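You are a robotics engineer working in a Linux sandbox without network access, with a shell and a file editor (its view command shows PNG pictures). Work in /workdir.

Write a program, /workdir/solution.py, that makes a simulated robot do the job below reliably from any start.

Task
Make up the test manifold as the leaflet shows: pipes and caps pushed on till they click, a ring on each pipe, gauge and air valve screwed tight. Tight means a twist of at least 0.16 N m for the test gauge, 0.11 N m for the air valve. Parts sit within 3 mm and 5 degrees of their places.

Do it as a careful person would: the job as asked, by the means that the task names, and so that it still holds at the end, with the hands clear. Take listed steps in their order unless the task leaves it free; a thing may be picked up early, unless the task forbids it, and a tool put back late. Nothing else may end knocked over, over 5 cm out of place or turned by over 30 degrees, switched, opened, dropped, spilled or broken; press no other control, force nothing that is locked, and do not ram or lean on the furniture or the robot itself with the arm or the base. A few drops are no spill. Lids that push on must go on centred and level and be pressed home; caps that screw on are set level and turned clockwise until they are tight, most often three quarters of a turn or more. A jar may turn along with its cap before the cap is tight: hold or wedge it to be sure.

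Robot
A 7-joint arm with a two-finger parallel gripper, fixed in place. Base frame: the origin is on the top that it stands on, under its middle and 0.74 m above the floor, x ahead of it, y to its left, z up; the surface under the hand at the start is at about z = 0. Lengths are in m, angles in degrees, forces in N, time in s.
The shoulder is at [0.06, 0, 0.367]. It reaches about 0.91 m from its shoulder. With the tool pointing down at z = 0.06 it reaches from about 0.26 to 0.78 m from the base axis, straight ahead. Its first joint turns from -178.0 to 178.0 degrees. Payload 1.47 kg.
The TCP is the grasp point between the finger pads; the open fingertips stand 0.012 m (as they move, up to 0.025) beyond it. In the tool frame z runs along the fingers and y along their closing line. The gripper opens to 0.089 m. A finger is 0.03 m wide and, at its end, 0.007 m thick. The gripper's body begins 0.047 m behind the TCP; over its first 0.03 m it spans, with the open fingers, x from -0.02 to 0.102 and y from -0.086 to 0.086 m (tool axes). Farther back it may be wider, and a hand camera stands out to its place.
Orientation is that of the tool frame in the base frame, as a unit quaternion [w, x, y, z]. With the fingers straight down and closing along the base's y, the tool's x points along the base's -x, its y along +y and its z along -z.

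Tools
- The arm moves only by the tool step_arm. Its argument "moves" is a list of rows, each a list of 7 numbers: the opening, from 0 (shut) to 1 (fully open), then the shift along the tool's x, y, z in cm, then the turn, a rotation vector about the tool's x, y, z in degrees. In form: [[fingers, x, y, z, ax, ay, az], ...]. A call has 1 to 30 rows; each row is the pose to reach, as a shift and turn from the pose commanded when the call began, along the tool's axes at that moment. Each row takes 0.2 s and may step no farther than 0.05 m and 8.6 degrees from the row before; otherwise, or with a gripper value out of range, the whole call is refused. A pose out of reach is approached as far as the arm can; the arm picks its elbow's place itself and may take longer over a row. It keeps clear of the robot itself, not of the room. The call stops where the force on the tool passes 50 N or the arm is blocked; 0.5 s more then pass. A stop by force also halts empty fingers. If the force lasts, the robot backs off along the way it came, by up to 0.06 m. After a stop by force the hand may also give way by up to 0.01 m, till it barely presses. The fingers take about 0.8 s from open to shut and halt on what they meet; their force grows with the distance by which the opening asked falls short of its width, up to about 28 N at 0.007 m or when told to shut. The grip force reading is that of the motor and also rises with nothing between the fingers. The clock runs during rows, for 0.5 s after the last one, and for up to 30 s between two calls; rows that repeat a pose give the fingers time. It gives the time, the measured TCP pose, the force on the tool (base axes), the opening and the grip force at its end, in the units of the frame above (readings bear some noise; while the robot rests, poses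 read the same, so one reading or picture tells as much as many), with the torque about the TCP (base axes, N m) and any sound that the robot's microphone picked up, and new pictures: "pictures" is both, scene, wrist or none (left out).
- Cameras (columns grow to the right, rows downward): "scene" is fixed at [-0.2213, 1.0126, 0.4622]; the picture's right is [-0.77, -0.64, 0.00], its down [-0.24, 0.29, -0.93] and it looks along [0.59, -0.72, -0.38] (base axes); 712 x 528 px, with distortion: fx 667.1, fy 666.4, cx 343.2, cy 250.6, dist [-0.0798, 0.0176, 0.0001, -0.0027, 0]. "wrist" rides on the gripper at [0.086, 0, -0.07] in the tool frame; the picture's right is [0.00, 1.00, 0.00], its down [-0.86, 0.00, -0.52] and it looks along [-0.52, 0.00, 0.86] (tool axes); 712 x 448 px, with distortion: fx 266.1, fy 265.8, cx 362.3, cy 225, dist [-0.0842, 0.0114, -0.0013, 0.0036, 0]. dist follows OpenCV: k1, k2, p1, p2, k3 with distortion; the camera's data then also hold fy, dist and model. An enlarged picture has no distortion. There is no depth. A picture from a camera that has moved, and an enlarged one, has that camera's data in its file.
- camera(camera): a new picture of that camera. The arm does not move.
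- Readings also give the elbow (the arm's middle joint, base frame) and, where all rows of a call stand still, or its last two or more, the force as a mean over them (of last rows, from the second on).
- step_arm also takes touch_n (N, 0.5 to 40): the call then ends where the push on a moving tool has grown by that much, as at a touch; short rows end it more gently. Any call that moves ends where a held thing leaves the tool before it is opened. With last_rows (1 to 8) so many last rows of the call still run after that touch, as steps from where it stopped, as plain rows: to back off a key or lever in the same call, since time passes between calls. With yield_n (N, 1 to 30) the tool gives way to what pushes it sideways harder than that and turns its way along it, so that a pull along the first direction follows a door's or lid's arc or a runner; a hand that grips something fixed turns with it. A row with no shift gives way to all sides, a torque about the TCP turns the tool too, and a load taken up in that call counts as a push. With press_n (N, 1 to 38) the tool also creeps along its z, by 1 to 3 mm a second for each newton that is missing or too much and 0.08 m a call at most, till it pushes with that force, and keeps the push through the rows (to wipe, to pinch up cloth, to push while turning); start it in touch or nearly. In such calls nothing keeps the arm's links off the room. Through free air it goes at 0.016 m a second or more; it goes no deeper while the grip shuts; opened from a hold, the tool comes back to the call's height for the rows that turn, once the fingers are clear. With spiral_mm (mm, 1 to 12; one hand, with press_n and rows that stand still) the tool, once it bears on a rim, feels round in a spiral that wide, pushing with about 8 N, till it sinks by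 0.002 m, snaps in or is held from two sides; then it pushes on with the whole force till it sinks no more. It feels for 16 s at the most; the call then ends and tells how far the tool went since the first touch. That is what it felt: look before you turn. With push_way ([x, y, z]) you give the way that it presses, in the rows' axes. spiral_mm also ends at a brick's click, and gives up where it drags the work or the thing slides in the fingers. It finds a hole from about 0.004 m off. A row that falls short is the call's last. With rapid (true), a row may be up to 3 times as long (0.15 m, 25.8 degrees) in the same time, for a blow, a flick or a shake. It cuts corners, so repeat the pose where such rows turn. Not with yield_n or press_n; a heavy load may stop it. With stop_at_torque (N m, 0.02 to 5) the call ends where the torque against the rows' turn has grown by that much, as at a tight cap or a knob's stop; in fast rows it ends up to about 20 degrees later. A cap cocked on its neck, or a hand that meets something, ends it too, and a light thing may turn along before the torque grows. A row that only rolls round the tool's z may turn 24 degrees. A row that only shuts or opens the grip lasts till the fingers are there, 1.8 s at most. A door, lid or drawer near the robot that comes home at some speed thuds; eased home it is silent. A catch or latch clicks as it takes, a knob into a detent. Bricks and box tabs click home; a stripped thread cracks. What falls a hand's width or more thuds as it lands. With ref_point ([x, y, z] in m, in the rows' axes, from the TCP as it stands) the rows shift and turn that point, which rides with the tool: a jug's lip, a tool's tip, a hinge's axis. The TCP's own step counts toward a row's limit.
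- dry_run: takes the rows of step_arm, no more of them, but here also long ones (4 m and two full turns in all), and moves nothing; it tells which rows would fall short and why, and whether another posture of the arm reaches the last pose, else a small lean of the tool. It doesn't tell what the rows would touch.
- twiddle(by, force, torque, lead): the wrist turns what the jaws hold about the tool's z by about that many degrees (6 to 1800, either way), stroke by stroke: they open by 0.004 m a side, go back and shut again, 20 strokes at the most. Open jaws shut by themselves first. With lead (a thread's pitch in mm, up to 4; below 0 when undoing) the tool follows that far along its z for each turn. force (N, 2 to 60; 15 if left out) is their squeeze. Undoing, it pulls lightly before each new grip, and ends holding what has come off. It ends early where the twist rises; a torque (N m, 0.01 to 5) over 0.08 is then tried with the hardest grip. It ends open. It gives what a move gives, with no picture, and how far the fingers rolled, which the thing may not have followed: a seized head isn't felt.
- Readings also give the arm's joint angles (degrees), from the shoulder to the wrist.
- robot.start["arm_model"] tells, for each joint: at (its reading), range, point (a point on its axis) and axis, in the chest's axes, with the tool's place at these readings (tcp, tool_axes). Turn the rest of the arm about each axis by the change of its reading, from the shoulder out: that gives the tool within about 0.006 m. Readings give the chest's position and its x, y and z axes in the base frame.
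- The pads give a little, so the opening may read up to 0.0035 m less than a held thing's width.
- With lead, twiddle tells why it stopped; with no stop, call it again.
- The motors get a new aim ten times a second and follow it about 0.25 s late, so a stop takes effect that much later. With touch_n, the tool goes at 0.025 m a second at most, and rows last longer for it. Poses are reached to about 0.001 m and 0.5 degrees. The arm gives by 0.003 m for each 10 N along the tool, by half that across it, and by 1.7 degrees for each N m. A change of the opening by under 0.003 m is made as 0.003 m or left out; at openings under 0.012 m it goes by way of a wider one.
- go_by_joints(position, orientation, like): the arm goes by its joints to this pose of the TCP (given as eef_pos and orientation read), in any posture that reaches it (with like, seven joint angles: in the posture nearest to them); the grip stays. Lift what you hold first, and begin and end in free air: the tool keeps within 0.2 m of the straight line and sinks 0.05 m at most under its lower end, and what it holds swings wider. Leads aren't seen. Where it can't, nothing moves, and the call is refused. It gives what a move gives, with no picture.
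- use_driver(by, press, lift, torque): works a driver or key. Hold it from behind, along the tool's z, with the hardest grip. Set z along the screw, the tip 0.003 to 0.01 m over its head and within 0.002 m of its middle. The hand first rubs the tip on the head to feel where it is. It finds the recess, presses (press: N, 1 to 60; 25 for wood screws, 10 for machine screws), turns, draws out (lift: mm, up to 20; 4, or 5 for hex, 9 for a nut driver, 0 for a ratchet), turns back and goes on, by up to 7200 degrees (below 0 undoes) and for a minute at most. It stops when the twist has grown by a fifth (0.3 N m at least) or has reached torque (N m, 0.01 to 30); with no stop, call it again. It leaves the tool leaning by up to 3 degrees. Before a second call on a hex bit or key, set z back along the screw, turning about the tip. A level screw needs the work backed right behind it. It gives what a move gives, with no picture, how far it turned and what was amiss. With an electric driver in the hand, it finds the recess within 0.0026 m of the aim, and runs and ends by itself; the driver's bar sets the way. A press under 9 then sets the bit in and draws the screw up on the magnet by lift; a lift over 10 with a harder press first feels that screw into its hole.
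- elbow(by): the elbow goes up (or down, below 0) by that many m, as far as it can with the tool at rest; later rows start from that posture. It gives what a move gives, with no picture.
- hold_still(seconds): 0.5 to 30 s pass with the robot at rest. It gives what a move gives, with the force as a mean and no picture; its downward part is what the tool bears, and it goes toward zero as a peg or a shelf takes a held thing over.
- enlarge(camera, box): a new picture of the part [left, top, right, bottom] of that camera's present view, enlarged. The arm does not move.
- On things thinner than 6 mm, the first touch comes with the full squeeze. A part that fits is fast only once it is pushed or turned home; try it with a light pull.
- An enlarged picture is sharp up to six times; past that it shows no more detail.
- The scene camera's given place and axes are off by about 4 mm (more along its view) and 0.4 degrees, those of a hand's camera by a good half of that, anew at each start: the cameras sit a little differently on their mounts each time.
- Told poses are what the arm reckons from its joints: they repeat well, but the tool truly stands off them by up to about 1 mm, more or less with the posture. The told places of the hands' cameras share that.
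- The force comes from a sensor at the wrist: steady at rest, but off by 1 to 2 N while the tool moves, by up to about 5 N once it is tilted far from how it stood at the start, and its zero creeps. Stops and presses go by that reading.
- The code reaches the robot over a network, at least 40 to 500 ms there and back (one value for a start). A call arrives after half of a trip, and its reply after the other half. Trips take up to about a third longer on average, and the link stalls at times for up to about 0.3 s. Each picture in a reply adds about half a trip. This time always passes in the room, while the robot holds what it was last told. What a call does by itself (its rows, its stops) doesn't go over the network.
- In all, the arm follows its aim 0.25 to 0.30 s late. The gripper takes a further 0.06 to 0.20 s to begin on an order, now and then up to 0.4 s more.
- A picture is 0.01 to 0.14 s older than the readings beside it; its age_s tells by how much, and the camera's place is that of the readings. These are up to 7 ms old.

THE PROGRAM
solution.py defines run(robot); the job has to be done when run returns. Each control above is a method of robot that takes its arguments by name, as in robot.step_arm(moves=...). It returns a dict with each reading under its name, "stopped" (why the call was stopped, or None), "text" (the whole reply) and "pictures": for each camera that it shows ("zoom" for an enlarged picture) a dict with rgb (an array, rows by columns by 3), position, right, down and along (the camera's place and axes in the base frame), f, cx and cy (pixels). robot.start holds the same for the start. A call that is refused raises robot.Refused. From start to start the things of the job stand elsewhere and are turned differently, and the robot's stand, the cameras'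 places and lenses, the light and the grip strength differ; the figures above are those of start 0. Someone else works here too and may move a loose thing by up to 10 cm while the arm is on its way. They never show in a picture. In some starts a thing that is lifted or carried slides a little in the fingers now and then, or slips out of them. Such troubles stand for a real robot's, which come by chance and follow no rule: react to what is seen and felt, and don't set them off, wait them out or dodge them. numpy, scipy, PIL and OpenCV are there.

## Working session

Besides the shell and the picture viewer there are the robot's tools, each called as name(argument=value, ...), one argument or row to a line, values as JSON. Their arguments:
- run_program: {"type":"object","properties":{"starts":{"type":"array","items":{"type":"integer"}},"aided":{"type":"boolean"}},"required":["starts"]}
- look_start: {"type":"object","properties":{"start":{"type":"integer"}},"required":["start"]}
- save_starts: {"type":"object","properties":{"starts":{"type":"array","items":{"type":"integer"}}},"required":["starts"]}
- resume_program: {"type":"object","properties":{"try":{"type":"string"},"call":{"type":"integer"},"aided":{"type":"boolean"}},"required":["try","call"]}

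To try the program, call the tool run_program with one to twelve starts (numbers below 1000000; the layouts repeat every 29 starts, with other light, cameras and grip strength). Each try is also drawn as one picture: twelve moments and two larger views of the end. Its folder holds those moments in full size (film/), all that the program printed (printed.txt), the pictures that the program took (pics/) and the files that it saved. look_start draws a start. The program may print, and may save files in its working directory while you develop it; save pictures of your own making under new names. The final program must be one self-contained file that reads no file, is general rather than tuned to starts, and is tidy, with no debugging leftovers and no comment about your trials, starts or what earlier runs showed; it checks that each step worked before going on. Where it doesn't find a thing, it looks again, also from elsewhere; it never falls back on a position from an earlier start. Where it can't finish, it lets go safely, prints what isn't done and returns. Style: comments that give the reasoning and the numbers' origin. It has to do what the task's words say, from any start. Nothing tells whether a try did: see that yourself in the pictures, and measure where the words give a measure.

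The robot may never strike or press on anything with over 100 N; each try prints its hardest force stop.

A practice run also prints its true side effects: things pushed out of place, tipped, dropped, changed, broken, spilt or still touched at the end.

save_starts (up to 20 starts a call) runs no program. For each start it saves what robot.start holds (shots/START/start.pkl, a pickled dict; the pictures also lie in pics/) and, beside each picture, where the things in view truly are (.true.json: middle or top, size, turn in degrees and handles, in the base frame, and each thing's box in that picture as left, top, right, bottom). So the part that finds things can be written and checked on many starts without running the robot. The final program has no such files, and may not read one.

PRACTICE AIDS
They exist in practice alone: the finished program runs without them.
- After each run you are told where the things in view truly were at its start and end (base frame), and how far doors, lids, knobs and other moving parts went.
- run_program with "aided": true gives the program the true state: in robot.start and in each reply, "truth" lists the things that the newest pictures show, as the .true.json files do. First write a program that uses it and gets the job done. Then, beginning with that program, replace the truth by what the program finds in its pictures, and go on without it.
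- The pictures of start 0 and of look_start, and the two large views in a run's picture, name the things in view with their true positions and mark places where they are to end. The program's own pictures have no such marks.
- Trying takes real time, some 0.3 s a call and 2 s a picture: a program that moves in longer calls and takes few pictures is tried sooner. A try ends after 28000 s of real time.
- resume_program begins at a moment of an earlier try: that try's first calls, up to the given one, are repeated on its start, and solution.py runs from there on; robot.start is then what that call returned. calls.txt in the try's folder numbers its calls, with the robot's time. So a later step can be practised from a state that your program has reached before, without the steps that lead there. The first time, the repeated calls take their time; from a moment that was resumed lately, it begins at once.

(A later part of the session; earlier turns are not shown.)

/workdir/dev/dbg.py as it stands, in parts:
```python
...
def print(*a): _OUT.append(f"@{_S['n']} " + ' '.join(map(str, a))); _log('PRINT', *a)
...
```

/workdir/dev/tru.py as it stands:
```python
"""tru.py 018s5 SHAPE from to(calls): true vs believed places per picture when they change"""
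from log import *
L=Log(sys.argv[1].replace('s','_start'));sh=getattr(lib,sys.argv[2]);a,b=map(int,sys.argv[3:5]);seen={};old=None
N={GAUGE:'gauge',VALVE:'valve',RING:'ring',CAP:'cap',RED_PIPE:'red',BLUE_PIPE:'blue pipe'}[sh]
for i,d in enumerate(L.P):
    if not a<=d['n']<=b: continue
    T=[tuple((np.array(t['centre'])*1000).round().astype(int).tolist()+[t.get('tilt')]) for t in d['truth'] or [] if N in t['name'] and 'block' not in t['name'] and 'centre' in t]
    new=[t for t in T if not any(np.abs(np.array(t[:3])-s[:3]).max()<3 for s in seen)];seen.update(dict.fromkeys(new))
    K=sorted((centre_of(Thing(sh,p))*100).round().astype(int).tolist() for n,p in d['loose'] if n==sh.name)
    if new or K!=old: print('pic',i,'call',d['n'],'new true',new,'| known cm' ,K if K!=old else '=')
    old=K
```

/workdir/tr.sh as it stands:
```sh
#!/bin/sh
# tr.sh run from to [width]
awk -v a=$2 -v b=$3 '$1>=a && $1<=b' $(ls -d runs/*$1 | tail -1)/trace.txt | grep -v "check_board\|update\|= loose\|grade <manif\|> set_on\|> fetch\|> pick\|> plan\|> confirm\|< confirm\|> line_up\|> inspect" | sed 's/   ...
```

```bash
cd /workdir; grep -h NOROUTE runs/037*/trace.txt | wc -l; python - <<'EOF'
import glob,re,collections
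D=collections.defaultdict(list)
for f in glob.glob('/workdir/runs/037*/trace.txt'):
    for l in open(f):
        if 'ENDGAP' in l:
            for e,c,g in re.findall(r'\((\d), (\d+), (-?\d+)\)',l): D[int(c)].append((int(g),f.split('start')[1][:3],l.split()[0],e))
for c in sorted(D): print(c,len(D[c]),sorted(set(D[c]))[:6])
EOF
./tr.sh 037_start136 43 48 200; cd dev; OMP_NUM_THREADS=1 timeout 100 python tru.py 037s136 GAUGE 40 58 | cut -c1-200; grep -h -i "blocked\|SHORT" ../runs/037*/trace.txt | cut -c1-220
```

```text
0
0 6 [(-51, '130', '528', '0'), (-33, '129', '122', '0'), (-24, '138', '120', '0')]
6 2 [(-8, '130', '528', '0')]
7 2 [(1, '130', '528', '0')]
43 . 2r [ 0.72 -0. -0. ] [ 280. -100.6 98.4] F [-0.1 0. 0. ] Tz -0.04 w 64.0 
44 . pic 12 [256, 214, 470, 349]
44 grade <test gauge [275.2 -42.3 12. ] tilt90.0 yaw5.5> 0.88
45 . 2r [0.72 0.06 0.07] [280.2 -99.1 98.6] F [ 0. -0.1 -0.3] Tz -0.02 w 64.0 
46 . 5r [ 0.72 4.95 -0. ] {'touch_n': 5} [280.4 -99.2 47.2] F [-0.1 -0.3 0.1] Tz -0.03 w 64.0 STOP  4: touch 
47 . 7r [ 0.72 -4.95 0. ] [281.1 -99.6 117.1] F [-0.1 -0.1 0. ] Tz -0.03 w 64.0 
47 ! pick the hand was stopped on its way down to the test gauge
47 ! fetch the hand was stopped on its way down to the test gauge
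47 PRINT test gauge: the hand was stopped on its way down to the test gauge
47 > regroup [test gauge (-65, 40)]
47 > clear_hand test gauge
48 . 10r [ 0.72 -7.09 -0. ] [281.1 -99.6 216.9] F [ 0. 0. -0.2] Tz -0.01 w 64.0 
48 > find_board
48 > sees_board [300.1 320.3 0. ] 0.250 0.450
48 > look [300.1 320.3 0. ] 0.250 0.450
pic 11 call 40 new true [(277, -82, 12, 90)] | known cm [[28, -8, 1]]
pic 13 call 51 new true [(216, -104, 12, 90)] | known cm []
```

```bash
cd /workdir && ./build.sh && cp -r src tmp/src_038 && cp solution.py tmp/solution_038.py && python -m py_compile solution.py && (python -m pyflakes solution.py 2>&1 | head -3); awk 'length>120' solution.py | wc -l; grep -n -i "DEV ONLY\|truth\|open(\|pickle\|trial\|earlier run\|start [0-9]" solution.py; cat src/00_head.py
```

```text
python3.13: No module named pyflakes
0
"""Make up the test manifold: gauge, air valve, red pipes, blue pipes, rings, caps.

That is the leaflet's order. The hand camera surveys the bench; each part is
measured from close by, taken with a grip that is planned together with its
fitting, measured again in the fingers, fitted by feel, and then checked.

Lengths are in m, forces in N and angles in degrees, except joint vectors (rad).
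A pose is a 4 x 4 matrix in the base frame. Sizes of the parts, the board and the
hand are measured off enlarged pictures, unless the data sheet is named.
"""
import contextlib
import heapq
import itertools
from collections import namedtuple
from functools import cached_property, lru_cache

import cv2
import numpy as np
from scipy.spatial.transform import Rotation
from scipy.stats import qmc

MM = 0.001
X, Y, Z = np.eye(3)


class Setback(Exception):
    """A step did not work; it may be tried again after a fresh look."""
```

run_program(
  starts=[140,141,142,143,144,145,146,147,148,149,150,151],
  aided=false,
)

```text
start 140: the program ran to its end; ended at 1311 s after 690 calls; force stops 0; side effects: none; picture: runs/038_start140/film.png
truly, at the start (base frame, m): black crimp ring middle [0.234, -0.173, 0.004], turned 74.0 degrees; black crimp ring middle [0.243, 0.082, 0.004], turned 140.0 degrees; black crimp ring middle [0.196, 0.062, 0.004], turned 125.0 degrees; black crimp ring middle [0.282, -0.095, 0.004], turned 162.0 degrees; blue pipe stub middle [0.38, 0.16, 0.061], turned -49.0 degrees; blue pipe stub middle [0.458, 0.162, 0.061], turned -49.0 degrees; red pipe stub middle [0.413, 0.123, 0.061], turned -49.0 degrees; red pipe stub middle [0.425, 0.2, 0.061], turned -49.0 degrees; push-fit cap middle [0.545, -0.376, 0.014], turned 144.0 degrees; push-fit cap middle [0.762, -0.415, 0.014], turned 1.0 degrees; push-fit cap middle [0.684, -0.16, 0.014], turned -87.0 degrees; push-fit cap middle [0.44, -0.245, 0.014], turned 27.0 degrees; test gauge middle [0.441, -0.359, 0.012], turned 75.0 degrees; air valve middle [0.63, -0.104, 0.009], turned -79.0 degrees; manifold board middle [0.481, -0.127, 0.041], turned -45.0 degrees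; leaflet middle [0.705, 0.039, 0.133], turned -46.0 degrees
truly, at the end (base frame, m): black crimp ring middle [0.438, -0.142, 0.086], turned -164.0 degrees; black crimp ring middle [0.502, -0.205, 0.086], turned -171.0 degrees; black crimp ring middle [0.59, -0.18, 0.086], turned 165.0 degrees; black crimp ring middle [0.526, -0.117, 0.086], turned 54.0 degrees; blue pipe stub middle [0.438, -0.142, 0.125], turned -120.0 degrees; blue pipe stub middle [0.502, -0.205, 0.125], turned -120.0 degrees; red pipe stub middle [0.526, -0.117, 0.125], turned 135.0 degrees; red pipe stub middle [0.59, -0.18, 0.125], turned -150.0 degrees; push-fit cap middle [0.526, -0.117, 0.159], turned 99.0 degrees; push-fit cap middle [0.59, -0.18, 0.159], turned 16.0 degrees; push-fit cap middle [0.438, -0.142, 0.159], turned -132.0 degrees; push-fit cap middle [0.502, -0.205, 0.159], turned -17.0 degrees; test gauge middle [0.462, -0.053, 0.097], turned -45.0 degrees; air valve middle [0.374, -0.079, 0.083], turned -177.0 degrees; manifold board middle [0.48, -0.128, 0.041], turned -45.0 degrees; gauge block middle [0.728, -0.276, 0.01], turned -45.0 degrees
The manifold is made up.

start 141: the program ran to its end; ended at 1388 s after 709 calls; force stops 0; side effects: none; picture: runs/038_start141/film.png
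truly, at the start (base frame, m): black crimp ring middle [0.22, 0.687, 0.004], turned 125.0 degrees; black crimp ring middle [0.198, 0.62, 0.004], turned -100.0 degrees; black crimp ring middle [0.135, 0.559, 0.004], turned 126.0 degrees; black crimp ring middle [0.419, 0.341, 0.004], turned -95.0 degrees; blue pipe stub middle [0.352, 0.559, 0.061], turned -94.0 degrees; blue pipe stub middle [0.408, 0.504, 0.061], turned -94.0 degrees; red pipe stub middle [0.348, 0.509, 0.061], turned -94.0 degrees; red pipe stub middle [0.411, 0.554, 0.061], turned -94.0 degrees; push-fit cap middle [0.146, 0.319, 0.014], turned 38.0 degrees; push-fit cap middle [0.176, -0.098, 0.014], turned 166.0 degrees; push-fit cap middle [0.281, -0.079, 0.014], turned 81.0 degrees; test gauge middle [0.445, 0.096, 0.012], turned -55.0 degrees; air valve middle [0.34, -0.022, 0.009], turned 119.0 degrees; gauge block middle [0.396, -0.035, 0.01], turned -112.0 degrees; thread tape spool middle [0.6, -0.15, 0.008], turned -90.0 degrees; leaflet middle [0.591, 0.261, 0.133], turned -91.0 degrees
truly, at the end (base frame, m): black crimp ring middle [0.261, 0.202, 0.086], turned 120.0 degrees; black crimp ring middle [0.341, 0.246, 0.086], turned -91.0 degrees; black crimp ring middle [0.341, 0.156, 0.086], turned -74.0 degrees; black crimp ring middle [0.261, 0.291, 0.086], turned 180.0 degrees; blue pipe stub middle [0.261, 0.292, 0.125], turned 89.0 degrees; blue pipe stub middle [0.261, 0.202, 0.125], turned -165.0 degrees; red pipe stub middle [0.341, 0.246, 0.125], turned 90.0 degrees; red pipe stub middle [0.34, 0.156, 0.125], turned 90.0 degrees; push-fit cap middle [0.34, 0.156, 0.159], turned -52.0 degrees; push-fit cap middle [0.261, 0.292, 0.159], turned -54.0 degrees; push-fit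 cap middle [0.341, 0.247, 0.16], turned 75.0 degrees; push-fit cap middle [0.261, 0.202, 0.159], turned -9.0 degrees; test gauge middle [0.341, 0.336, 0.097], turned -90.0 degrees; air valve middle [0.261, 0.382, 0.083], turned 43.0 degrees; manifold board middle [0.301, 0.271, 0.041], turned -90.0 degrees; leaflet middle [0.591, 0.261, 0.133], turned -91.0 degrees
The manifold is made up.

start 142: the program ran to its end; ended at 1536 s after 774 calls; force stops 0; side effects: none; picture: runs/038_start142/film.png
truly, at the start (base frame, m): black crimp ring middle [0.343, 0.364, 0.004], turned 18.0 degrees; black crimp ring middle [0.381, 0.201, 0.004], turned -100.0 degrees; black crimp ring middle [0.316, -0.071, 0.004], turned -150.0 degrees; black crimp ring middle [0.339, -0.015, 0.004], turned 145.0 degrees; blue pipe stub middle [0.235, 0.21, 0.061], turned -29.0 degrees; blue pipe stub middle [0.308, 0.238, 0.061], turned -29.0 degrees; red pipe stub middle [0.279, 0.186, 0.061], turned -29.0 degrees; red pipe stub middle [0.264, 0.262, 0.061], turned -29.0 degrees; push-fit cap middle [0.461, -0.129, 0.014], turned 10.0 degrees; push-fit cap middle [0.634, -0.182, 0.014], turned 131.0 degrees; push-fit cap middle [0.869, -0.132, 0.014], turned 107.0 degrees; push-fit cap middle [0.683, -0.015, 0.014], turned -104.0 degrees; test gauge middle [0.656, -0.334, 0.012], turned 146.0 degrees; air valve middle [0.755, -0.046, 0.009], turned 38.0 degrees; manifold board middle [0.481, 0.014, 0.041], turned -45.0 degrees
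truly, at the end (base frame, m): black crimp ring middle [0.591, -0.039, 0.086], turned 57.0 degrees; black crimp ring middle [0.438, -0.001, 0.086], turned 12.0 degrees; black crimp ring middle [0.526, 0.025, 0.086], turned 164.0 degrees; black crimp ring middle [0.502, -0.064, 0.086], turned -22.0 degrees; blue pipe stub middle [0.438, -0.001, 0.125], turned 136.0 degrees; blue pipe stub middle [0.502, -0.064, 0.125], turned 136.0 degrees; red pipe stub middle [0.527, 0.024, 0.125], turned 135.0 degrees; red pipe stub middle [0.591, -0.039, 0.125], turned 135.0 degrees; push-fit cap middle [0.438, -0.001, 0.159], turned -34.0 degrees; push-fit cap middle [0.527, 0.024, 0.159], turned 86.0 degrees; push-fit cap middle [0.502, -0.064, 0.159], turned -39.0 degrees; push-fit cap middle [0.591, -0.039, 0.159], turned -148.0 degrees; test gauge middle [0.463, 0.088, 0.097], turned -46.0 degrees; air valve middle [0.374, 0.063, 0.083], turned -178.0 degrees; manifold board middle [0.481, 0.014, 0.041], turned -45.0 degrees; gauge block middle [0.728, -0.134, 0.01], turned -45.0 degrees
cap: the part slipped out of the fingers
The manifold is made up.

start 143: the program ran to its end; ended at 1350 s after 712 calls; force stops 0; side effects: none; picture: runs/038_start143/film.png
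truly, at the start (base frame, m): black crimp ring middle [0.169, 0.529, 0.004], turned -152.0 degrees; black crimp ring middle [0.119, 0.522, 0.004], turned -107.0 degrees; black crimp ring middle [0.451, 0.49, 0.004], turned -81.0 degrees; black crimp ring middle [0.435, 0.274, 0.004], turned 131.0 degrees; blue pipe stub middle [0.328, 0.609, 0.061], turned -93.0 degrees; blue pipe stub middle [0.385, 0.557, 0.061], turned -93.0 degrees; red pipe stub middle [0.325, 0.559, 0.061], turned -93.0 degrees; red pipe stub middle [0.388, 0.606, 0.061], turned -93.0 degrees; push-fit cap middle [0.152, 0.02, 0.014], turned 14.0 degrees; push-fit cap middle [0.133, 0.263, 0.014], turned 125.0 degrees; push-fit cap middle [0.213, -0.043, 0.014], turned -101.0 degrees; push-fit cap middle [0.197, 0.077, 0.014], turned -25.0 degrees; test gauge middle [0.516, 0.017, 0.012], turned 99.0 degrees; air valve middle [0.288, 0.029, 0.009], turned 144.0 degrees; manifold board middle [0.3, 0.32, 0.041], turned -90.0 degrees; leaflet middle [0.589, 0.299, 0.133], turned -92.0 degrees
truly, at the end (base frame, m): black crimp ring middle [0.34, 0.206, 0.086], turned -13.0 degrees; black crimp ring middle [0.26, 0.25, 0.086], turned 92.0 degrees; black crimp ring middle [0.26, 0.341, 0.086], turned -59.0 degrees; black crimp ring middle [0.34, 0.295, 0.086], turned 30.0 degrees; blue pipe stub middle [0.26, 0.34, 0.125], turned 90.0 degrees; blue pipe stub middle [0.26, 0.25, 0.125], turned 90.0 degrees; red pipe stub middle [0.34, 0.296, 0.125], turned 90.0 degrees; red pipe stub middle [0.34, 0.206, 0.125], turned 90.0 degrees; push-fit cap middle [0.26, 0.25, 0.159], turned -31.0 degrees; push-fit cap middle [0.34, 0.206, 0.159], turned 36.0 degrees; push-fit cap middle [0.26, 0.34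, 0.159], turned -176.0 degrees; push-fit cap middle [0.34, 0.296, 0.159], turned -114.0 degrees; test gauge middle [0.34, 0.386, 0.097], turned -90.0 degrees; air valve middle [0.259, 0.43, 0.083], turned 51.0 degrees; manifold board middle [0.3, 0.321, 0.041], turned -90.0 degrees; leaflet middle [0.589, 0.299, 0.133], turned -92.0 degrees
ring: the fingers did not close on the ring
The manifold is made up.

start 144: the program ran to its end; ended at 1440 s after 653 calls; force stops 0; side effects: none; picture: runs/038_start144/film.png
truly, at the start (base frame, m): black crimp ring middle [0.486, 0.541, 0.004], turned 172.0 degrees; black crimp ring middle [0.456, 0.629, 0.004], turned 12.0 degrees; black crimp ring middle [0.159, 0.463, 0.004], turned -108.0 degrees; black crimp ring middle [0.238, 0.128, 0.004], turned -48.0 degrees; blue pipe stub middle [0.317, 0.521, 0.061], turned -64.0 degrees; blue pipe stub middle [0.393, 0.502, 0.061], turned -64.0 degrees; red pipe stub middle [0.339, 0.476, 0.061], turned -64.0 degrees; red pipe stub middle [0.371, 0.547, 0.061], turned -64.0 degrees; push-fit cap middle [0.13, 0.244, 0.014], turned 52.0 degrees; push-fit cap middle [0.473, 0.102, 0.014], turned -73.0 degrees; push-fit cap middle [0.191, -0.06, 0.014], turned -128.0 degrees; push-fit cap middle [0.237, 0.241, 0.014], turned -31.0 degrees; test gauge middle [0.201, 0.022, 0.012], turned 79.0 degrees; air valve middle [0.327, -0.052, 0.009], turned 23.0 degrees; manifold board middle [0.35, 0.22, 0.041], turned -90.0 degrees; peg block middle [0.355, 0.512, 0.017], turned -64.0 degrees
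truly, at the end (base frame, m): black crimp ring middle [0.31, 0.15, 0.086], turned -56.0 degrees; black crimp ring middle [0.39, 0.195, 0.086], turned -35.0 degrees; black crimp ring middle [0.31, 0.239, 0.086], turned -39.0 degrees; black crimp ring middle [0.39, 0.105, 0.086], turned 117.0 degrees; blue pipe stub middle [0.31, 0.239, 0.125], turned 90.0 degrees; blue pipe stub middle [0.31, 0.149, 0.125], turned 119.0 degrees; red pipe stub middle [0.39, 0.194, 0.125], turned 89.0 degrees; red pipe stub middle [0.39, 0.104, 0.125], turned 90.0 degrees; push-fit cap middle [0.39, 0.104, 0.159], turned -38.0 degrees; push-fit cap middle [0.39, 0.194, 0.159], turned -148.0 degrees; push-fit cap middle [0.31, 0.239, 0.159], turned 172.0 degrees; push-fit cap middle [0.31, 0.149, 0.159], turned -121.0 degrees; test gauge middle [0.39, 0.284, 0.097], turned -90.0 degrees; air valve middle [0.31, 0.329, 0.083], turned 33.0 degrees; manifold board middle [0.35, 0.219, 0.041], turned -90.0 degrees; leaflet middle [0.643, 0.209, 0.133], turned -91.0 degrees
The manifold is made up.

start 145: the program ran to its end; ended at 1481 s after 712 calls; force stops 0; side effects: none; picture: runs/038_start145/film.png
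truly, at the start (base frame, m): black crimp ring middle [0.517, 0.611, 0.004], turned -76.0 degrees; black crimp ring middle [0.191, 0.346, 0.004], turned -85.0 degrees; black crimp ring middle [0.36, 0.723, 0.004], turned 36.0 degrees; black crimp ring middle [0.307, 0.584, 0.004], turned -130.0 degrees; blue pipe stub middle [0.367, 0.621, 0.061], turned -89.0 degrees; blue pipe stub middle [0.427, 0.571, 0.061], turned -89.0 degrees; red pipe stub middle [0.367, 0.571, 0.061], turned -89.0 degrees; red pipe stub middle [0.427, 0.621, 0.061], turned -89.0 degrees; push-fit cap middle [0.476, 0.227, 0.014], turned -172.0 degrees; push-fit cap middle [0.308, 0.094, 0.014], turned 158.0 degrees; push-fit cap middle [0.361, -0.076, 0.014], turned 72.0 degrees; push-fit cap middle [0.221, -0.084, 0.014], turned -161.0 degrees; test gauge middle [0.328, 0.011, 0.012], turned -50.0 degrees; air valve middle [0.149, 0.079, 0.009], turned -141.0 degrees; manifold board middle [0.35, 0.32, 0.041], turned -90.0 degrees; leaflet middle [0.621, 0.315, 0.133], turned -92.0 degrees
truly, at the end (base frame, m): black crimp ring middle [0.309, 0.341, 0.086], turned -72.0 degrees; black crimp ring middle [0.389, 0.296, 0.086], turned 55.0 degrees; black crimp ring middle [0.39, 0.207, 0.086], turned 28.0 degrees; black crimp ring middle [0.31, 0.251, 0.086], turned 136.0 degrees; blue pipe stub middle [0.309, 0.341, 0.125], turned 90.0 degrees; blue pipe stub middle [0.31, 0.251, 0.125], turned 105.0 degrees; red pipe stub middle [0.39, 0.296, 0.125], turned 78.0 degrees; red pipe stub middle [0.39, 0.206, 0.125], turned 90.0 degrees; push-fit cap middle [0.39, 0.206, 0.159], turned 174.0 degrees; push-fit cap middle [0.31, 0.251, 0.159], turned 69.0 degrees; push-fit cap middle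 [0.309, 0.341, 0.159], turned -17.0 degrees; push-fit cap middle [0.39, 0.296, 0.159], turned 106.0 degrees; test gauge middle [0.389, 0.386, 0.097], turned -89.0 degrees; air valve middle [0.309, 0.431, 0.083], turned 25.0 degrees; manifold board middle [0.349, 0.321, 0.041], turned -90.0 degrees; leaflet middle [0.621, 0.315, 0.133], turned -92.0 degrees
The manifold is made up.

start 146: the program ran to its end; ended at 1438 s after 744 calls; force stops 0; side effects: none; picture: runs/038_start146/film.png
truly, at the start (base frame, m): black crimp ring middle [0.645, -0.404, 0.004], turned -18.0 degrees; black crimp ring middle [0.452, -0.463, 0.004], turned 140.0 degrees; black crimp ring middle [0.64, -0.538, 0.004], turned -57.0 degrees; black crimp ring middle [0.455, -0.168, 0.004], turned -137.0 degrees; blue pipe stub middle [0.652, -0.267, 0.061], turned 173.0 degrees; blue pipe stub middle [0.595, -0.321, 0.061], turned 173.0 degrees; red pipe stub middle [0.602, -0.261, 0.061], turned 173.0 degrees; red pipe stub middle [0.645, -0.327, 0.061], turned 173.0 degrees; push-fit cap middle [0.401, -0.179, 0.014], turned 135.0 degrees; push-fit cap middle [0.14, -0.303, 0.014], turned 26.0 degrees; push-fit cap middle [0.01, -0.621, 0.014], turned -22.0 degrees; push-fit cap middle [-0.028, -0.216, 0.014], turned -82.0 degrees; test gauge middle [0.348, -0.478, 0.012], turned -140.0 degrees; air valve middle [0.215, -0.155, 0.009], turned -144.0 degrees; manifold board middle [0.37, -0.35, 0.041], turned 180.0 degrees; peg block middle [0.623, -0.294, 0.017], turned 173.0 degrees
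truly, at the end (base frame, m): black crimp ring middle [0.3, -0.31, 0.086], turned -117.0 degrees; black crimp ring middle [0.255, -0.39, 0.086], turned 8.0 degrees; black crimp ring middle [0.344, -0.389, 0.086], turned -176.0 degrees; black crimp ring middle [0.39, -0.309, 0.086], turned 61.0 degrees; blue pipe stub middle [0.389, -0.31, 0.125], turned 0.0 degrees; blue pipe stub middle [0.299, -0.31, 0.125], turned 0.0 degrees; red pipe stub middle [0.255, -0.39, 0.125], turned 0.0 degrees; red pipe stub middle [0.345, -0.39, 0.125], turned 0.0 degrees; push-fit cap middle [0.299, -0.31, 0.159], turned -45.0 degrees; push-fit cap middle [0.255, -0.39, 0.159], turned -154.0 degrees; push-fit cap middle [0.389, -0.31, 0.159], turned 157.0 degrees; push-fit cap middle [0.345, -0.39, 0.159], turned 98.0 degrees; test gauge middle [0.435, -0.389, 0.097], turned 179.0 degrees; air valve middle [0.479, -0.309, 0.083], turned 61.0 degrees; manifold board middle [0.37, -0.35, 0.041], turned -180.0 degrees; leaflet middle [0.321, -0.634, 0.133], turned -180.0 degrees
air valve: the fingers did not close on the air valve
The manifold is made up.

start 147: the program ran to its end; ended at 1468 s after 698 calls; force stops 1, the hardest at 50 N; side effects: none; picture: runs/038_start147/film.png
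truly, at the start (base frame, m): black crimp ring middle [0.108, 0.321, 0.004], turned 137.0 degrees; black crimp ring middle [0.072, 0.498, 0.004], turned -57.0 degrees; black crimp ring middle [0.085, 0.454, 0.004], turned -150.0 degrees; black crimp ring middle [0.136, 0.516, 0.004], turned -80.0 degrees; blue pipe stub middle [0.289, 0.55, 0.061], turned -103.0 degrees; blue pipe stub middle [0.335, 0.487, 0.061], turned -103.0 degrees; red pipe stub middle [0.277, 0.501, 0.061], turned -103.0 degrees; red pipe stub middle [0.347, 0.536, 0.061], turned -103.0 degrees; push-fit cap middle [0.132, 0.262, 0.014], turned -40.0 degrees; push-fit cap middle [0.393, -0.031, 0.014], turned -89.0 degrees; push-fit cap middle [0.386, 0.266, 0.014], turned 31.0 degrees; push-fit cap middle [0.388, 0.151, 0.014], turned 68.0 degrees; test gauge middle [0.361, -0.178, 0.012], turned 168.0 degrees; air valve middle [0.197, -0.152, 0.009], turned 61.0 degrees; manifold board middle [0.25, 0.27, 0.041], turned -90.0 degrees; peg block middle [0.312, 0.518, 0.017], turned -103.0 degrees
truly, at the end (base frame, m): black crimp ring middle [0.286, 0.243, 0.086], turned -117.0 degrees; black crimp ring middle [0.286, 0.153, 0.086], turned 121.0 degrees; black crimp ring middle [0.207, 0.289, 0.086], turned -59.0 degrees; black crimp ring middle [0.206, 0.199, 0.086], turned -59.0 degrees; blue pipe stub middle [0.207, 0.289, 0.125], turned 105.0 degrees; blue pipe stub middle [0.206, 0.199, 0.125], turned 90.0 degrees; red pipe stub middle [0.286, 0.244, 0.125], turned 90.0 degrees; red pipe stub middle [0.286, 0.154, 0.125], turned 89.0 degrees; push-fit cap middle [0.207, 0.289, 0.159], turned -130.0 degrees; push-fit cap middle [0.286, 0.154, 0.159], turned -179.0 degrees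; push-fit cap middle [0.286, 0.244, 0.159], turned -59.0 degrees; push-fit cap middle [0.206, 0.199, 0.159], turned 71.0 degrees; test gauge middle [0.287, 0.334, 0.097], turned -91.0 degrees; air valve middle [0.207, 0.379, 0.083], turned 37.0 degrees; manifold board middle [0.246, 0.269, 0.041], turned -90.0 degrees; leaflet middle [0.527, 0.268, 0.133], turned -87.0 degrees
cap: the cap is not where it was
The manifold is made up.

start 148: the program ran to its end; ended at 1503 s after 697 calls; force stops 0; side effects: none; picture: runs/038_start148/film.png
truly, at the start (base frame, m): black crimp ring middle [0.467, 0.247, 0.004], turned -1.0 degrees; black crimp ring middle [0.593, 0.379, 0.004], turned -62.0 degrees; black crimp ring middle [0.5, -0.128, 0.004], turned -31.0 degrees; black crimp ring middle [0.682, 0.337, 0.004], turned 109.0 degrees; blue pipe stub middle [0.606, 0.246, 0.061], turned -129.0 degrees; blue pipe stub middle [0.622, 0.169, 0.061], turned -129.0 degrees; red pipe stub middle [0.575, 0.207, 0.061], turned -129.0 degrees; red pipe stub middle [0.653, 0.208, 0.061], turned -129.0 degrees; push-fit cap middle [0.35, 0.094, 0.014], turned -2.0 degrees; push-fit cap middle [0.25, 0.051, 0.014], turned -2.0 degrees; push-fit cap middle [0.16, -0.201, 0.014], turned -134.0 degrees; push-fit cap middle [0.216, -0.13, 0.014], turned 47.0 degrees; test gauge middle [0.256, -0.176, 0.012], turned 134.0 degrees; air valve middle [0.408, -0.172, 0.009], turned -39.0 degrees; peg block middle [0.614, 0.208, 0.017], turned -129.0 degrees
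truly, at the end (base frame, m): black crimp ring middle [0.386, -0.095, 0.086], turned -2.0 degrees; black crimp ring middle [0.361, -0.007, 0.086], turned -124.0 degrees; black crimp ring middle [0.45, -0.032, 0.086], turned 118.0 degrees; black crimp ring middle [0.425, 0.057, 0.086], turned -158.0 degrees; blue pipe stub middle [0.425, 0.057, 0.125], turned 45.0 degrees; blue pipe stub middle [0.361, -0.007, 0.125], turned 45.0 degrees; red pipe stub middle [0.45, -0.032, 0.125], turned 45.0 degrees; red pipe stub middle [0.386, -0.095, 0.125], turned 45.0 degrees; push-fit cap middle [0.386, -0.095, 0.159], turned -137.0 degrees; push-fit cap middle [0.45, -0.032, 0.159], turned -136.0 degrees; push-fit cap middle [0.425, 0.057, 0.159], turned 90.0 degrees; push-fit cap middle [0.361, -0.007, 0.159], turned -44.0 degrees; test gauge middle [0.514, 0.032, 0.097], turned -135.0 degrees; air valve middle [0.489, 0.12, 0.083], turned -3.0 degrees; manifold board middle [0.439, 0.014, 0.041], turned -135.0 degrees; leaflet middle [0.635, -0.183, 0.133], turned -135.0 degrees
The manifold is made up.

start 149: the program ran to its end; ended at 1348 s after 703 calls; force stops 0; side effects: none; picture: runs/038_start149/film.png
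truly, at the start (base frame, m): black crimp ring middle [0.238, -0.066, 0.004], turned 93.0 degrees; black crimp ring middle [0.368, 0.278, 0.004], turned 117.0 degrees; black crimp ring middle [0.188, -0.168, 0.004], turned -142.0 degrees; black crimp ring middle [0.291, 0.285, 0.004], turned 115.0 degrees; blue pipe stub middle [0.327, 0.155, 0.061], turned -97.0 degrees; blue pipe stub middle [0.38, 0.097, 0.061], turned -97.0 degrees; red pipe stub middle [0.321, 0.105, 0.061], turned -97.0 degrees; red pipe stub middle [0.387, 0.147, 0.061], turned -97.0 degrees; push-fit cap middle [0.137, -0.396, 0.014], turned 97.0 degrees; push-fit cap middle [0.546, -0.419, 0.014], turned -77.0 degrees; push-fit cap middle [0.18, -0.119, 0.014], turned -54.0 degrees; test gauge middle [0.453, -0.555, 0.012], turned -28.0 degrees; air valve middle [0.34, -0.372, 0.009], turned -133.0 degrees; leaflet middle [0.616, -0.133, 0.133], turned -92.0 degrees; manifold board middle [0.35, -0.13, 0.041], turned -90.0 degrees; peg block middle [0.354, 0.126, 0.017], turned -97.0 degrees
truly, at the end (base frame, m): black crimp ring middle [0.388, -0.154, 0.086], turned -2.0 degrees; black crimp ring middle [0.308, -0.109, 0.086], turned -21.0 degrees; black crimp ring middle [0.387, -0.244, 0.086], turned -26.0 degrees; black crimp ring middle [0.308, -0.199, 0.086], turned -44.0 degrees; blue pipe stub middle [0.308, -0.109, 0.125], turned 135.0 degrees; blue pipe stub middle [0.308, -0.199, 0.125], turned 90.0 degrees; red pipe stub middle [0.388, -0.154, 0.125], turned 90.0 degrees; red pipe stub middle [0.387, -0.244, 0.125], turned 90.0 degrees; push-fit cap middle [0.388, -0.154, 0.159], turned -82.0 degrees; push-fit cap middle [0.308, -0.109, 0.159], turned 66.0 degrees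; push-fit cap middle [0.387, -0.244, 0.159], turned -107.0 degrees; push-fit cap middle [0.308, -0.199, 0.159], turned -144.0 degrees; test gauge middle [0.388, -0.064, 0.097], turned -88.0 degrees; air valve middle [0.308, -0.019, 0.083], turned 165.0 degrees; manifold board middle [0.348, -0.129, 0.041], turned -90.0 degrees; gauge block middle [0.42, -0.41, 0.01], turned -90.0 degrees
The manifold is made up.

start 150: the program ran to its end; ended at 1319 s after 692 calls; force stops 0; side effects: none; picture: runs/038_start150/film.png
truly, at the start (base frame, m): black crimp ring middle [0.66, 0.249, 0.004], turned 56.0 degrees; black crimp ring middle [0.542, 0.125, 0.004], turned -143.0 degrees; black crimp ring middle [0.62, 0.212, 0.004], turned -155.0 degrees; black crimp ring middle [0.36, 0.257, 0.004], turned 94.0 degrees; blue pipe stub middle [0.683, 0.122, 0.061], turned -137.0 degrees; blue pipe stub middle [0.687, 0.044, 0.061], turned -137.0 degrees; red pipe stub middle [0.646, 0.088, 0.061], turned -137.0 degrees; red pipe stub middle [0.724, 0.078, 0.061], turned -137.0 degrees; push-fit cap middle [0.375, 0.143, 0.014], turned 81.0 degrees; push-fit cap middle [0.21, -0.122, 0.014], turned -154.0 degrees; push-fit cap middle [0.268, -0.012, 0.014], turned -133.0 degrees; push-fit cap middle [0.164, -0.082, 0.014], turned 132.0 degrees; test gauge middle [0.311, -0.385, 0.012], turned -70.0 degrees; air valve middle [0.14, -0.223, 0.009], turned 80.0 degrees; manifold board middle [0.438, -0.057, 0.041], turned -135.0 degrees; peg block middle [0.685, 0.083, 0.017], turned -137.0 degrees
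truly, at the end (base frame, m): black crimp ring middle [0.426, -0.015, 0.086], turned 143.0 degrees; black crimp ring middle [0.385, -0.166, 0.086], turned 16.0 degrees; black crimp ring middle [0.361, -0.078, 0.086], turned 142.0 degrees; black crimp ring middle [0.45, -0.103, 0.086], turned -53.0 degrees; blue pipe stub middle [0.425, -0.015, 0.125], turned 60.0 degrees; blue pipe stub middle [0.361, -0.078, 0.125], turned 58.0 degrees; red pipe stub middle [0.45, -0.103, 0.125], turned 45.0 degrees; red pipe stub middle [0.386, -0.167, 0.125], turned 45.0 degrees; push-fit cap middle [0.425, -0.015, 0.159], turned -54.0 degrees; push-fit cap middle [0.361, -0.078, 0.159], turned 131.0 degrees; push-fit cap middle [0.45, -0.103, 0.159], turned 91.0 degrees; push-fit cap middle [0.386, -0.167, 0.159], turned -3.0 degrees; test gauge middle [0.514, -0.04, 0.097], turned -136.0 degrees; air valve middle [0.489, 0.048, 0.083], turned 107.0 degrees; manifold board middle [0.439, -0.057, 0.041], turned -135.0 degrees; leaflet middle [0.671, -0.227, 0.133], turned -135.0 degrees
The manifold is made up.

start 151: the program ran to its end; ended at 1430 s after 688 calls; force stops 0; side effects: none; picture: runs/038_start151/film.png
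truly, at the start (base frame, m): black crimp ring middle [0.294, 0.105, 0.004], turned -33.0 degrees; black crimp ring middle [0.375, 0.066, 0.004], turned 36.0 degrees; black crimp ring middle [0.446, 0.192, 0.004], turned -96.0 degrees; black crimp ring middle [0.467, 0.295, 0.004], turned 2.0 degrees; blue pipe stub middle [0.604, 0.221, 0.061], turned -151.0 degrees; blue pipe stub middle [0.589, 0.145, 0.061], turned -151.0 degrees; red pipe stub middle [0.56, 0.197, 0.061], turned -151.0 degrees; red pipe stub middle [0.633, 0.169, 0.061], turned -151.0 degrees; push-fit cap middle [0.198, -0.142, 0.014], turned -66.0 degrees; push-fit cap middle [0.42, -0.251, 0.014], turned -130.0 degrees; push-fit cap middle [0.455, -0.217, 0.014], turned 76.0 degrees; push-fit cap middle [0.267, -0.18, 0.014], turned 95.0 degrees; test gauge middle [0.208, -0.439, 0.012], turned 179.0 degrees; air valve middle [0.533, -0.18, 0.009], turned 165.0 degrees; manifold board middle [0.438, -0.057, 0.041], turned -135.0 degrees; leaflet middle [0.659, -0.255, 0.133], turned -135.0 degrees
truly, at the end (base frame, m): black crimp ring middle [0.449, -0.102, 0.086], turned -25.0 degrees; black crimp ring middle [0.424, -0.013, 0.086], turned 103.0 degrees; black crimp ring middle [0.385, -0.165, 0.086], turned 125.0 degrees; black crimp ring middle [0.36, -0.078, 0.086], turned -102.0 degrees; blue pipe stub middle [0.423, -0.014, 0.125], turned 45.0 degrees; blue pipe stub middle [0.36, -0.078, 0.125], turned 45.0 degrees; red pipe stub middle [0.449, -0.102, 0.125], turned 44.0 degrees; red pipe stub middle [0.385, -0.166, 0.125], turned 46.0 degrees; push-fit cap middle [0.385, -0.166, 0.159], turned 158.0 degrees; push-fit cap middle [0.449, -0.102, 0.159], turned 95.0 degrees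; push-fit cap middle [0.36, -0.078, 0.159], turned -59.0 degrees; push-fit cap middle [0.423, -0.014, 0.159], turned -40.0 degrees; test gauge middle [0.512, -0.038, 0.097], turned -135.0 degrees; air valve middle [0.487, 0.051, 0.083], turned 31.0 degrees; manifold board middle [0.438, -0.056, 0.041], turned -135.0 degrees; leaflet middle [0.659, -0.255, 0.133], turned -135.0 degrees
The manifold is made up.
```

```bash
cd /workdir; python - <<'EOF'
for r,lo in (('038_start147',235),('038_start141',575)):
    L=[l.split() for l in open(f'runs/{r}/calls.txt') if l[0].isdigit()]
    t=0;out=[];cur=[]
    for n,s,_,k in [l[:4] for l in L]:
        d=float(s)-t;t=float(s)
        if k=='step_arm': cur.append((int(n),d))
        else:
            if len(cur)>=7 and cur[0][0]>lo: print(r[-3:],cur[0][0],' '.join('%.1f'%x for _,x in cur))
            cur=[]
EOF
grep -h -A14 "> press_home" runs/037_start132/trace.txt | cut -c1-150 | sed 's/  */ /g' | tail -13
```

```text
147 241 1.2 2.8 2.1 1.7 1.8 1.7 1.8 1.7 1.8 1.7 2.0
147 270 1.4 6.3 1.7 1.8 1.1 1.6 1.6 1.8
147 284 1.1 2.8 2.0 1.7 1.8 1.7 1.9 1.7 1.7 1.8 2.0
147 313 1.3 6.3 1.8 1.8 1.2 1.6 1.5 1.7
147 327 1.1 2.8 2.3 1.7 1.8 1.8 1.7 1.8 1.9
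147 355 1.3 6.4 1.8 1.7 1.2 1.3 1.6 1.7
147 369 1.2 2.7 1.9 1.8 1.8 1.7 1.7 1.9
147 397 1.4 4.5 21.8 1.4 1.2 1.3 1.6 2.6
147 426 1.4 4.9 1.3 6.2 1.3 1.1 1.4 1.5 2.6
147 453 1.4 6.7 6.6 1.2 1.6 1.5 2.6
147 479 1.4 6.8 6.5 1.2 1.3 1.6 2.6
147 505 1.4 4.4 1.2 7.1 1.6 1.5 1.4 1.7 1.8 1.8 1.7 1.8 1.7 1.8 1.8 1.7 1.8 1.3 1.6 1.5 1.8
147 532 1.2 2.7 1.9 1.8 1.7 1.8 1.7 1.8 2.0
147 559 1.4 6.8 1.8 1.7 1.2 1.4 1.6 1.7
147 573 1.1 2.7 1.9 1.8 1.7 1.8 1.7 1.8 1.8 1.7 2.0
147 604 1.3 6.8 1.8 1.9 1.4 1.6 1.5 1.8
147 618 1.1 2.7 1.9 1.8 1.8 1.7 1.8 1.8 1.7 1.8 1.9
147 671 1.3 4.5 3.5 1.8 1.8 1.1 1.4 1.5 1.8
147 686 1.2 2.7 1.9 1.7 1.8 1.8 1.7 1.8 1.9
141 593 1.2 6.8 1.7 1.7 1.1 1.3 1.5 1.7
141 607 1.0 2.7 1.8 1.7 1.7 1.7 1.7 1.7 1.8
141 636 1.2 4.5 3.6 1.7 1.7 1.1 1.5 1.5 1.6
141 651 1.1 2.6 1.7 1.7 1.8 1.7 1.7 1.7 1.6 1.7 1.9
141 681 1.3 6.8 1.7 1.7 1.0 1.3 1.5 1.7
141 695 1.1 2.7 1.6 1.9 1.7 1.7 1.6 1.9
 641 1234.3 . J[ 21 -35 1 163 1 51 141] [309.5 99.4 237.9] F [-0.9 -0.2 -0.3] Tz -0.04 w 0.0 
 642 1235.4 . 2r [ 0. -0.01 0. ] [309.7 99.4 238. ] F [-1. -0.2 -0.3] Tz -0.04 w 0.0 
 643 1238.0 . 5r [0. 3.4 0. ] {'touch_n': 4} [309.1 99.6 203.5] F [-1.1 -0.3 -0.3] Tz -0.04 w 0.0 
 644 1239.8 . 7r [0. 0.9 0. ] {'touch_n': 4} [310.2 99.8 198. ] F [-1.3 -0.5 0.3] Tz -0.04 w 0.0 STOP stopped in row 6: touch 
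 644 1239.8 > push 38
 645 1241.4 . 5r [ 0. 0.2 -0. ] [310.3 99.9 197.9] F [-1. -0.6 4. ] Tz -0.05 w 0.0 
 646 1243.0 . 5r [ 0. 0.2 -0. ] [310.4 100. 197.8] F [-3.2 -1.7 9.2] Tz -0.04 w 0.0 
 647 1244.6 . 5r [ 0. 0.2 -0. ] [310.6 100. 197.7] F [-5.8 -2.8 14.6] Tz -0.04 w 0.0 
 648 1246.2 . 5r [ 0. 0.2 -0. ] [310.6 100. 197.6] F [-6.4 -3. 18.8] Tz -0.04 w 0.0 
 649 1247.7 . 5r [ 0. 0.2 -0. ] [310. 99.5 196.4] F [-7.8 -0.1 20.8] Tz -0.05 w 0.0 HEARD snap 
 650 1249.5 . 6r [ 0. -5. -0.] [307.7 98.4 237.8] F [-0.8 -0.4 -0.9] Tz -0.04 w 0.0 
 650 1249.5 > inspect [cap (70, -40)]
 650 1249.5 > look [309.9 99.4 169. ] 0.070 0.220 45 -158.319
```

```bash
cd /workdir && sed -n 548,580p runs/038_start141/calls.txt | awk '{printf "%s %.1f %s; ", $1, $2-t, substr($4,1,4); t=$2}'; cat > solution.py <<'EOF'
def run(robot):
    s = robot.start
    print({k: s.get(k) for k in ("eef_pos", "contact_force", "wrist_torque", "grip_width", "stops so far", "stopped", "heard", "joint angles")})
    print([(t["centre"], t["tilt"]) for t in robot.camera(camera="wrist").get("truth") or [] if "cap" in t["name"]])
EOF
```

```text
548 1118.4 step; 549 1.1 step; 550 1.3 step; 551 1.5 step; 552 1.6 step; 553 2.6 go_b; 554 1.1 step; 555 0.2 enla; 556 0.2 enla; 557 2.3 step; 558 3.7 go_b; 559 1.0 step; 560 2.7 step; 561 1.6 step; 562 1.7 step; 563 1.6 step; 564 1.7 step; 565 1.7 step; 566 1.7 step; 567 1.6 step; 568 1.7 step; 569 1.7 step; 570 1.7 step; 571 1.6 step; 572 2.0 step; 573 3.6 go_b; 574 1.1 step; 575 0.2 enla; 576 0.2 enla; 577 2.4 go_b; 578 1.1 step; 579 0.1 enla; 580 2.6 step; 
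```

resume_program(
  try="038_start147",
  call=521,
  aided=true,
)

```text
start 147: the program ran to its end; ended at 1152 s after 1 calls; force stops 1, the hardest at 50 N; side effects: header cap3 is still touched; picture: runs/039_start147/film.png
truly, at the start (base frame, m): black crimp ring middle [0.108, 0.321, 0.004], turned 137.0 degrees; black crimp ring middle [0.072, 0.498, 0.004], turned -57.0 degrees; black crimp ring middle [0.085, 0.454, 0.004], turned -150.0 degrees; black crimp ring middle [0.136, 0.516, 0.004], turned -80.0 degrees; blue pipe stub middle [0.289, 0.55, 0.061], turned -103.0 degrees; blue pipe stub middle [0.335, 0.487, 0.061], turned -103.0 degrees; red pipe stub middle [0.277, 0.501, 0.061], turned -103.0 degrees; red pipe stub middle [0.347, 0.536, 0.061], turned -103.0 degrees; push-fit cap middle [0.132, 0.262, 0.014], turned -40.0 degrees; push-fit cap middle [0.393, -0.031, 0.014], turned -89.0 degrees; push-fit cap middle [0.386, 0.266, 0.014], turned 31.0 degrees; push-fit cap middle [0.388, 0.151, 0.014], turned 68.0 degrees; test gauge middle [0.361, -0.178, 0.012], turned 168.0 degrees; air valve middle [0.197, -0.152, 0.009], turned 61.0 degrees; manifold board middle [0.25, 0.27, 0.041], turned -90.0 degrees; peg block middle [0.312, 0.518, 0.017], turned -103.0 degrees
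truly, at the end (base frame, m): black crimp ring middle [0.286, 0.243, 0.086], turned -117.0 degrees; black crimp ring middle [0.286, 0.153, 0.086], turned 121.0 degrees; black crimp ring middle [0.206, 0.289, 0.086], turned -59.0 degrees; black crimp ring middle [0.206, 0.199, 0.086], turned -59.0 degrees; blue pipe stub middle [0.206, 0.289, 0.125], turned 105.0 degrees; blue pipe stub middle [0.206, 0.199, 0.125], turned 90.0 degrees; red pipe stub middle [0.286, 0.243, 0.125], turned 90.0 degrees; red pipe stub middle [0.286, 0.153, 0.125], turned 89.0 degrees; push-fit cap middle [0.132, 0.262, 0.014], turned -40.0 degrees; push-fit cap middle [0.393, -0.031, 0.014], turned -89.0 degrees; push-fit cap middle [0.287, 0.244, 0.16], turned -59.0 degrees; push-fit cap middle [0.388, 0.151, 0.014], turned 68.0 degrees; test gauge middle [0.286, 0.333, 0.097], turned -91.0 degrees; air valve middle [0.207, 0.379, 0.083], turned 37.0 degrees; manifold board middle [0.246, 0.268, 0.041], turned -90.0 degrees; leaflet middle [0.527, 0.268, 0.133], turned -87.0 degrees
{'eef_pos': [0.2863, 0.2436, 0.1733], 'contact_force': [-2.9, -2.2, 12.0], 'wrist_torque': [-0.03, 0.04, 0.0], 'grip_width': 0.025, 'stops so far': '1, the hardest at 50 N', 'stopped': None, 'heard': None, 'joint angles': [44.8, -9.8, 2.4, 157.0, 0.9, 31.9, 16.5]}
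[([0.132, 0.262, 0.014], 0), ([0.393, -0.031, 0.014], 0), ([0.287, 0.244, 0.16], 1), ([0.388, 0.151, 0.014], 0)]
```

resume_program(
  try="038_start147",
  call=399,
  aided=true,
)

```text
start 147: the program ran to its end; ended at 885 s after 1 calls; force stops 1, the hardest at 50 N; side effects: header ring1 is still touched; header stub3 is still touched; picture: runs/040_start147/film.png
truly, at the start (base frame, m): black crimp ring middle [0.108, 0.321, 0.004], turned 137.0 degrees; black crimp ring middle [0.072, 0.498, 0.004], turned -57.0 degrees; black crimp ring middle [0.085, 0.454, 0.004], turned -150.0 degrees; black crimp ring middle [0.136, 0.516, 0.004], turned -80.0 degrees; blue pipe stub middle [0.289, 0.55, 0.061], turned -103.0 degrees; blue pipe stub middle [0.335, 0.487, 0.061], turned -103.0 degrees; red pipe stub middle [0.277, 0.501, 0.061], turned -103.0 degrees; red pipe stub middle [0.347, 0.536, 0.061], turned -103.0 degrees; push-fit cap middle [0.132, 0.262, 0.014], turned -40.0 degrees; push-fit cap middle [0.393, -0.031, 0.014], turned -89.0 degrees; push-fit cap middle [0.386, 0.266, 0.014], turned 31.0 degrees; push-fit cap middle [0.388, 0.151, 0.014], turned 68.0 degrees; test gauge middle [0.361, -0.178, 0.012], turned 168.0 degrees; air valve middle [0.197, -0.152, 0.009], turned 61.0 degrees; manifold board middle [0.25, 0.27, 0.041], turned -90.0 degrees; peg block middle [0.312, 0.518, 0.017], turned -103.0 degrees
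truly, at the end (base frame, m): black crimp ring middle [0.286, 0.243, 0.098], turned -118.0 degrees; black crimp ring middle [0.072, 0.498, 0.004], turned -57.0 degrees; black crimp ring middle [0.085, 0.454, 0.004], turned -150.0 degrees; black crimp ring middle [0.136, 0.516, 0.004], turned -80.0 degrees; blue pipe stub middle [0.206, 0.289, 0.125], turned 105.0 degrees; blue pipe stub middle [0.206, 0.199, 0.125], turned 90.0 degrees; red pipe stub middle [0.286, 0.243, 0.125], turned 90.0 degrees; red pipe stub middle [0.286, 0.153, 0.125], turned 89.0 degrees; push-fit cap middle [0.132, 0.262, 0.014], turned -40.0 degrees; push-fit cap middle [0.393, -0.031, 0.014], turned -89.0 degrees; push-fit cap middle [0.386, 0.266, 0.014], turned 31.0 degrees; push-fit cap middle [0.388, 0.151, 0.014], turned 68.0 degrees; test gauge middle [0.286, 0.333, 0.097], turned -91.0 degrees; air valve middle [0.207, 0.379, 0.083], turned 37.0 degrees; manifold board middle [0.246, 0.268, 0.041], turned -90.0 degrees; leaflet middle [0.527, 0.268, 0.133], turned -87.0 degrees
{'eef_pos': [0.2858, 0.2427, 0.1206], 'contact_force': [-4.9, 3.5, 9.3], 'wrist_torque': [0.04, -0.23, 0.12], 'grip_width': 0.0203, 'stops so far': '1, the hardest at 50 N', 'stopped': None, 'heard': None, 'joint angles': [45.5, 1.3, 1.5, 157.5, -0.6, 21.1, -13.4]}
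[([0.132, 0.262, 0.014], 0), ([0.393, -0.031, 0.014], 0), ([0.386, 0.266, 0.014], 0), ([0.388, 0.151, 0.014], 0)]
```

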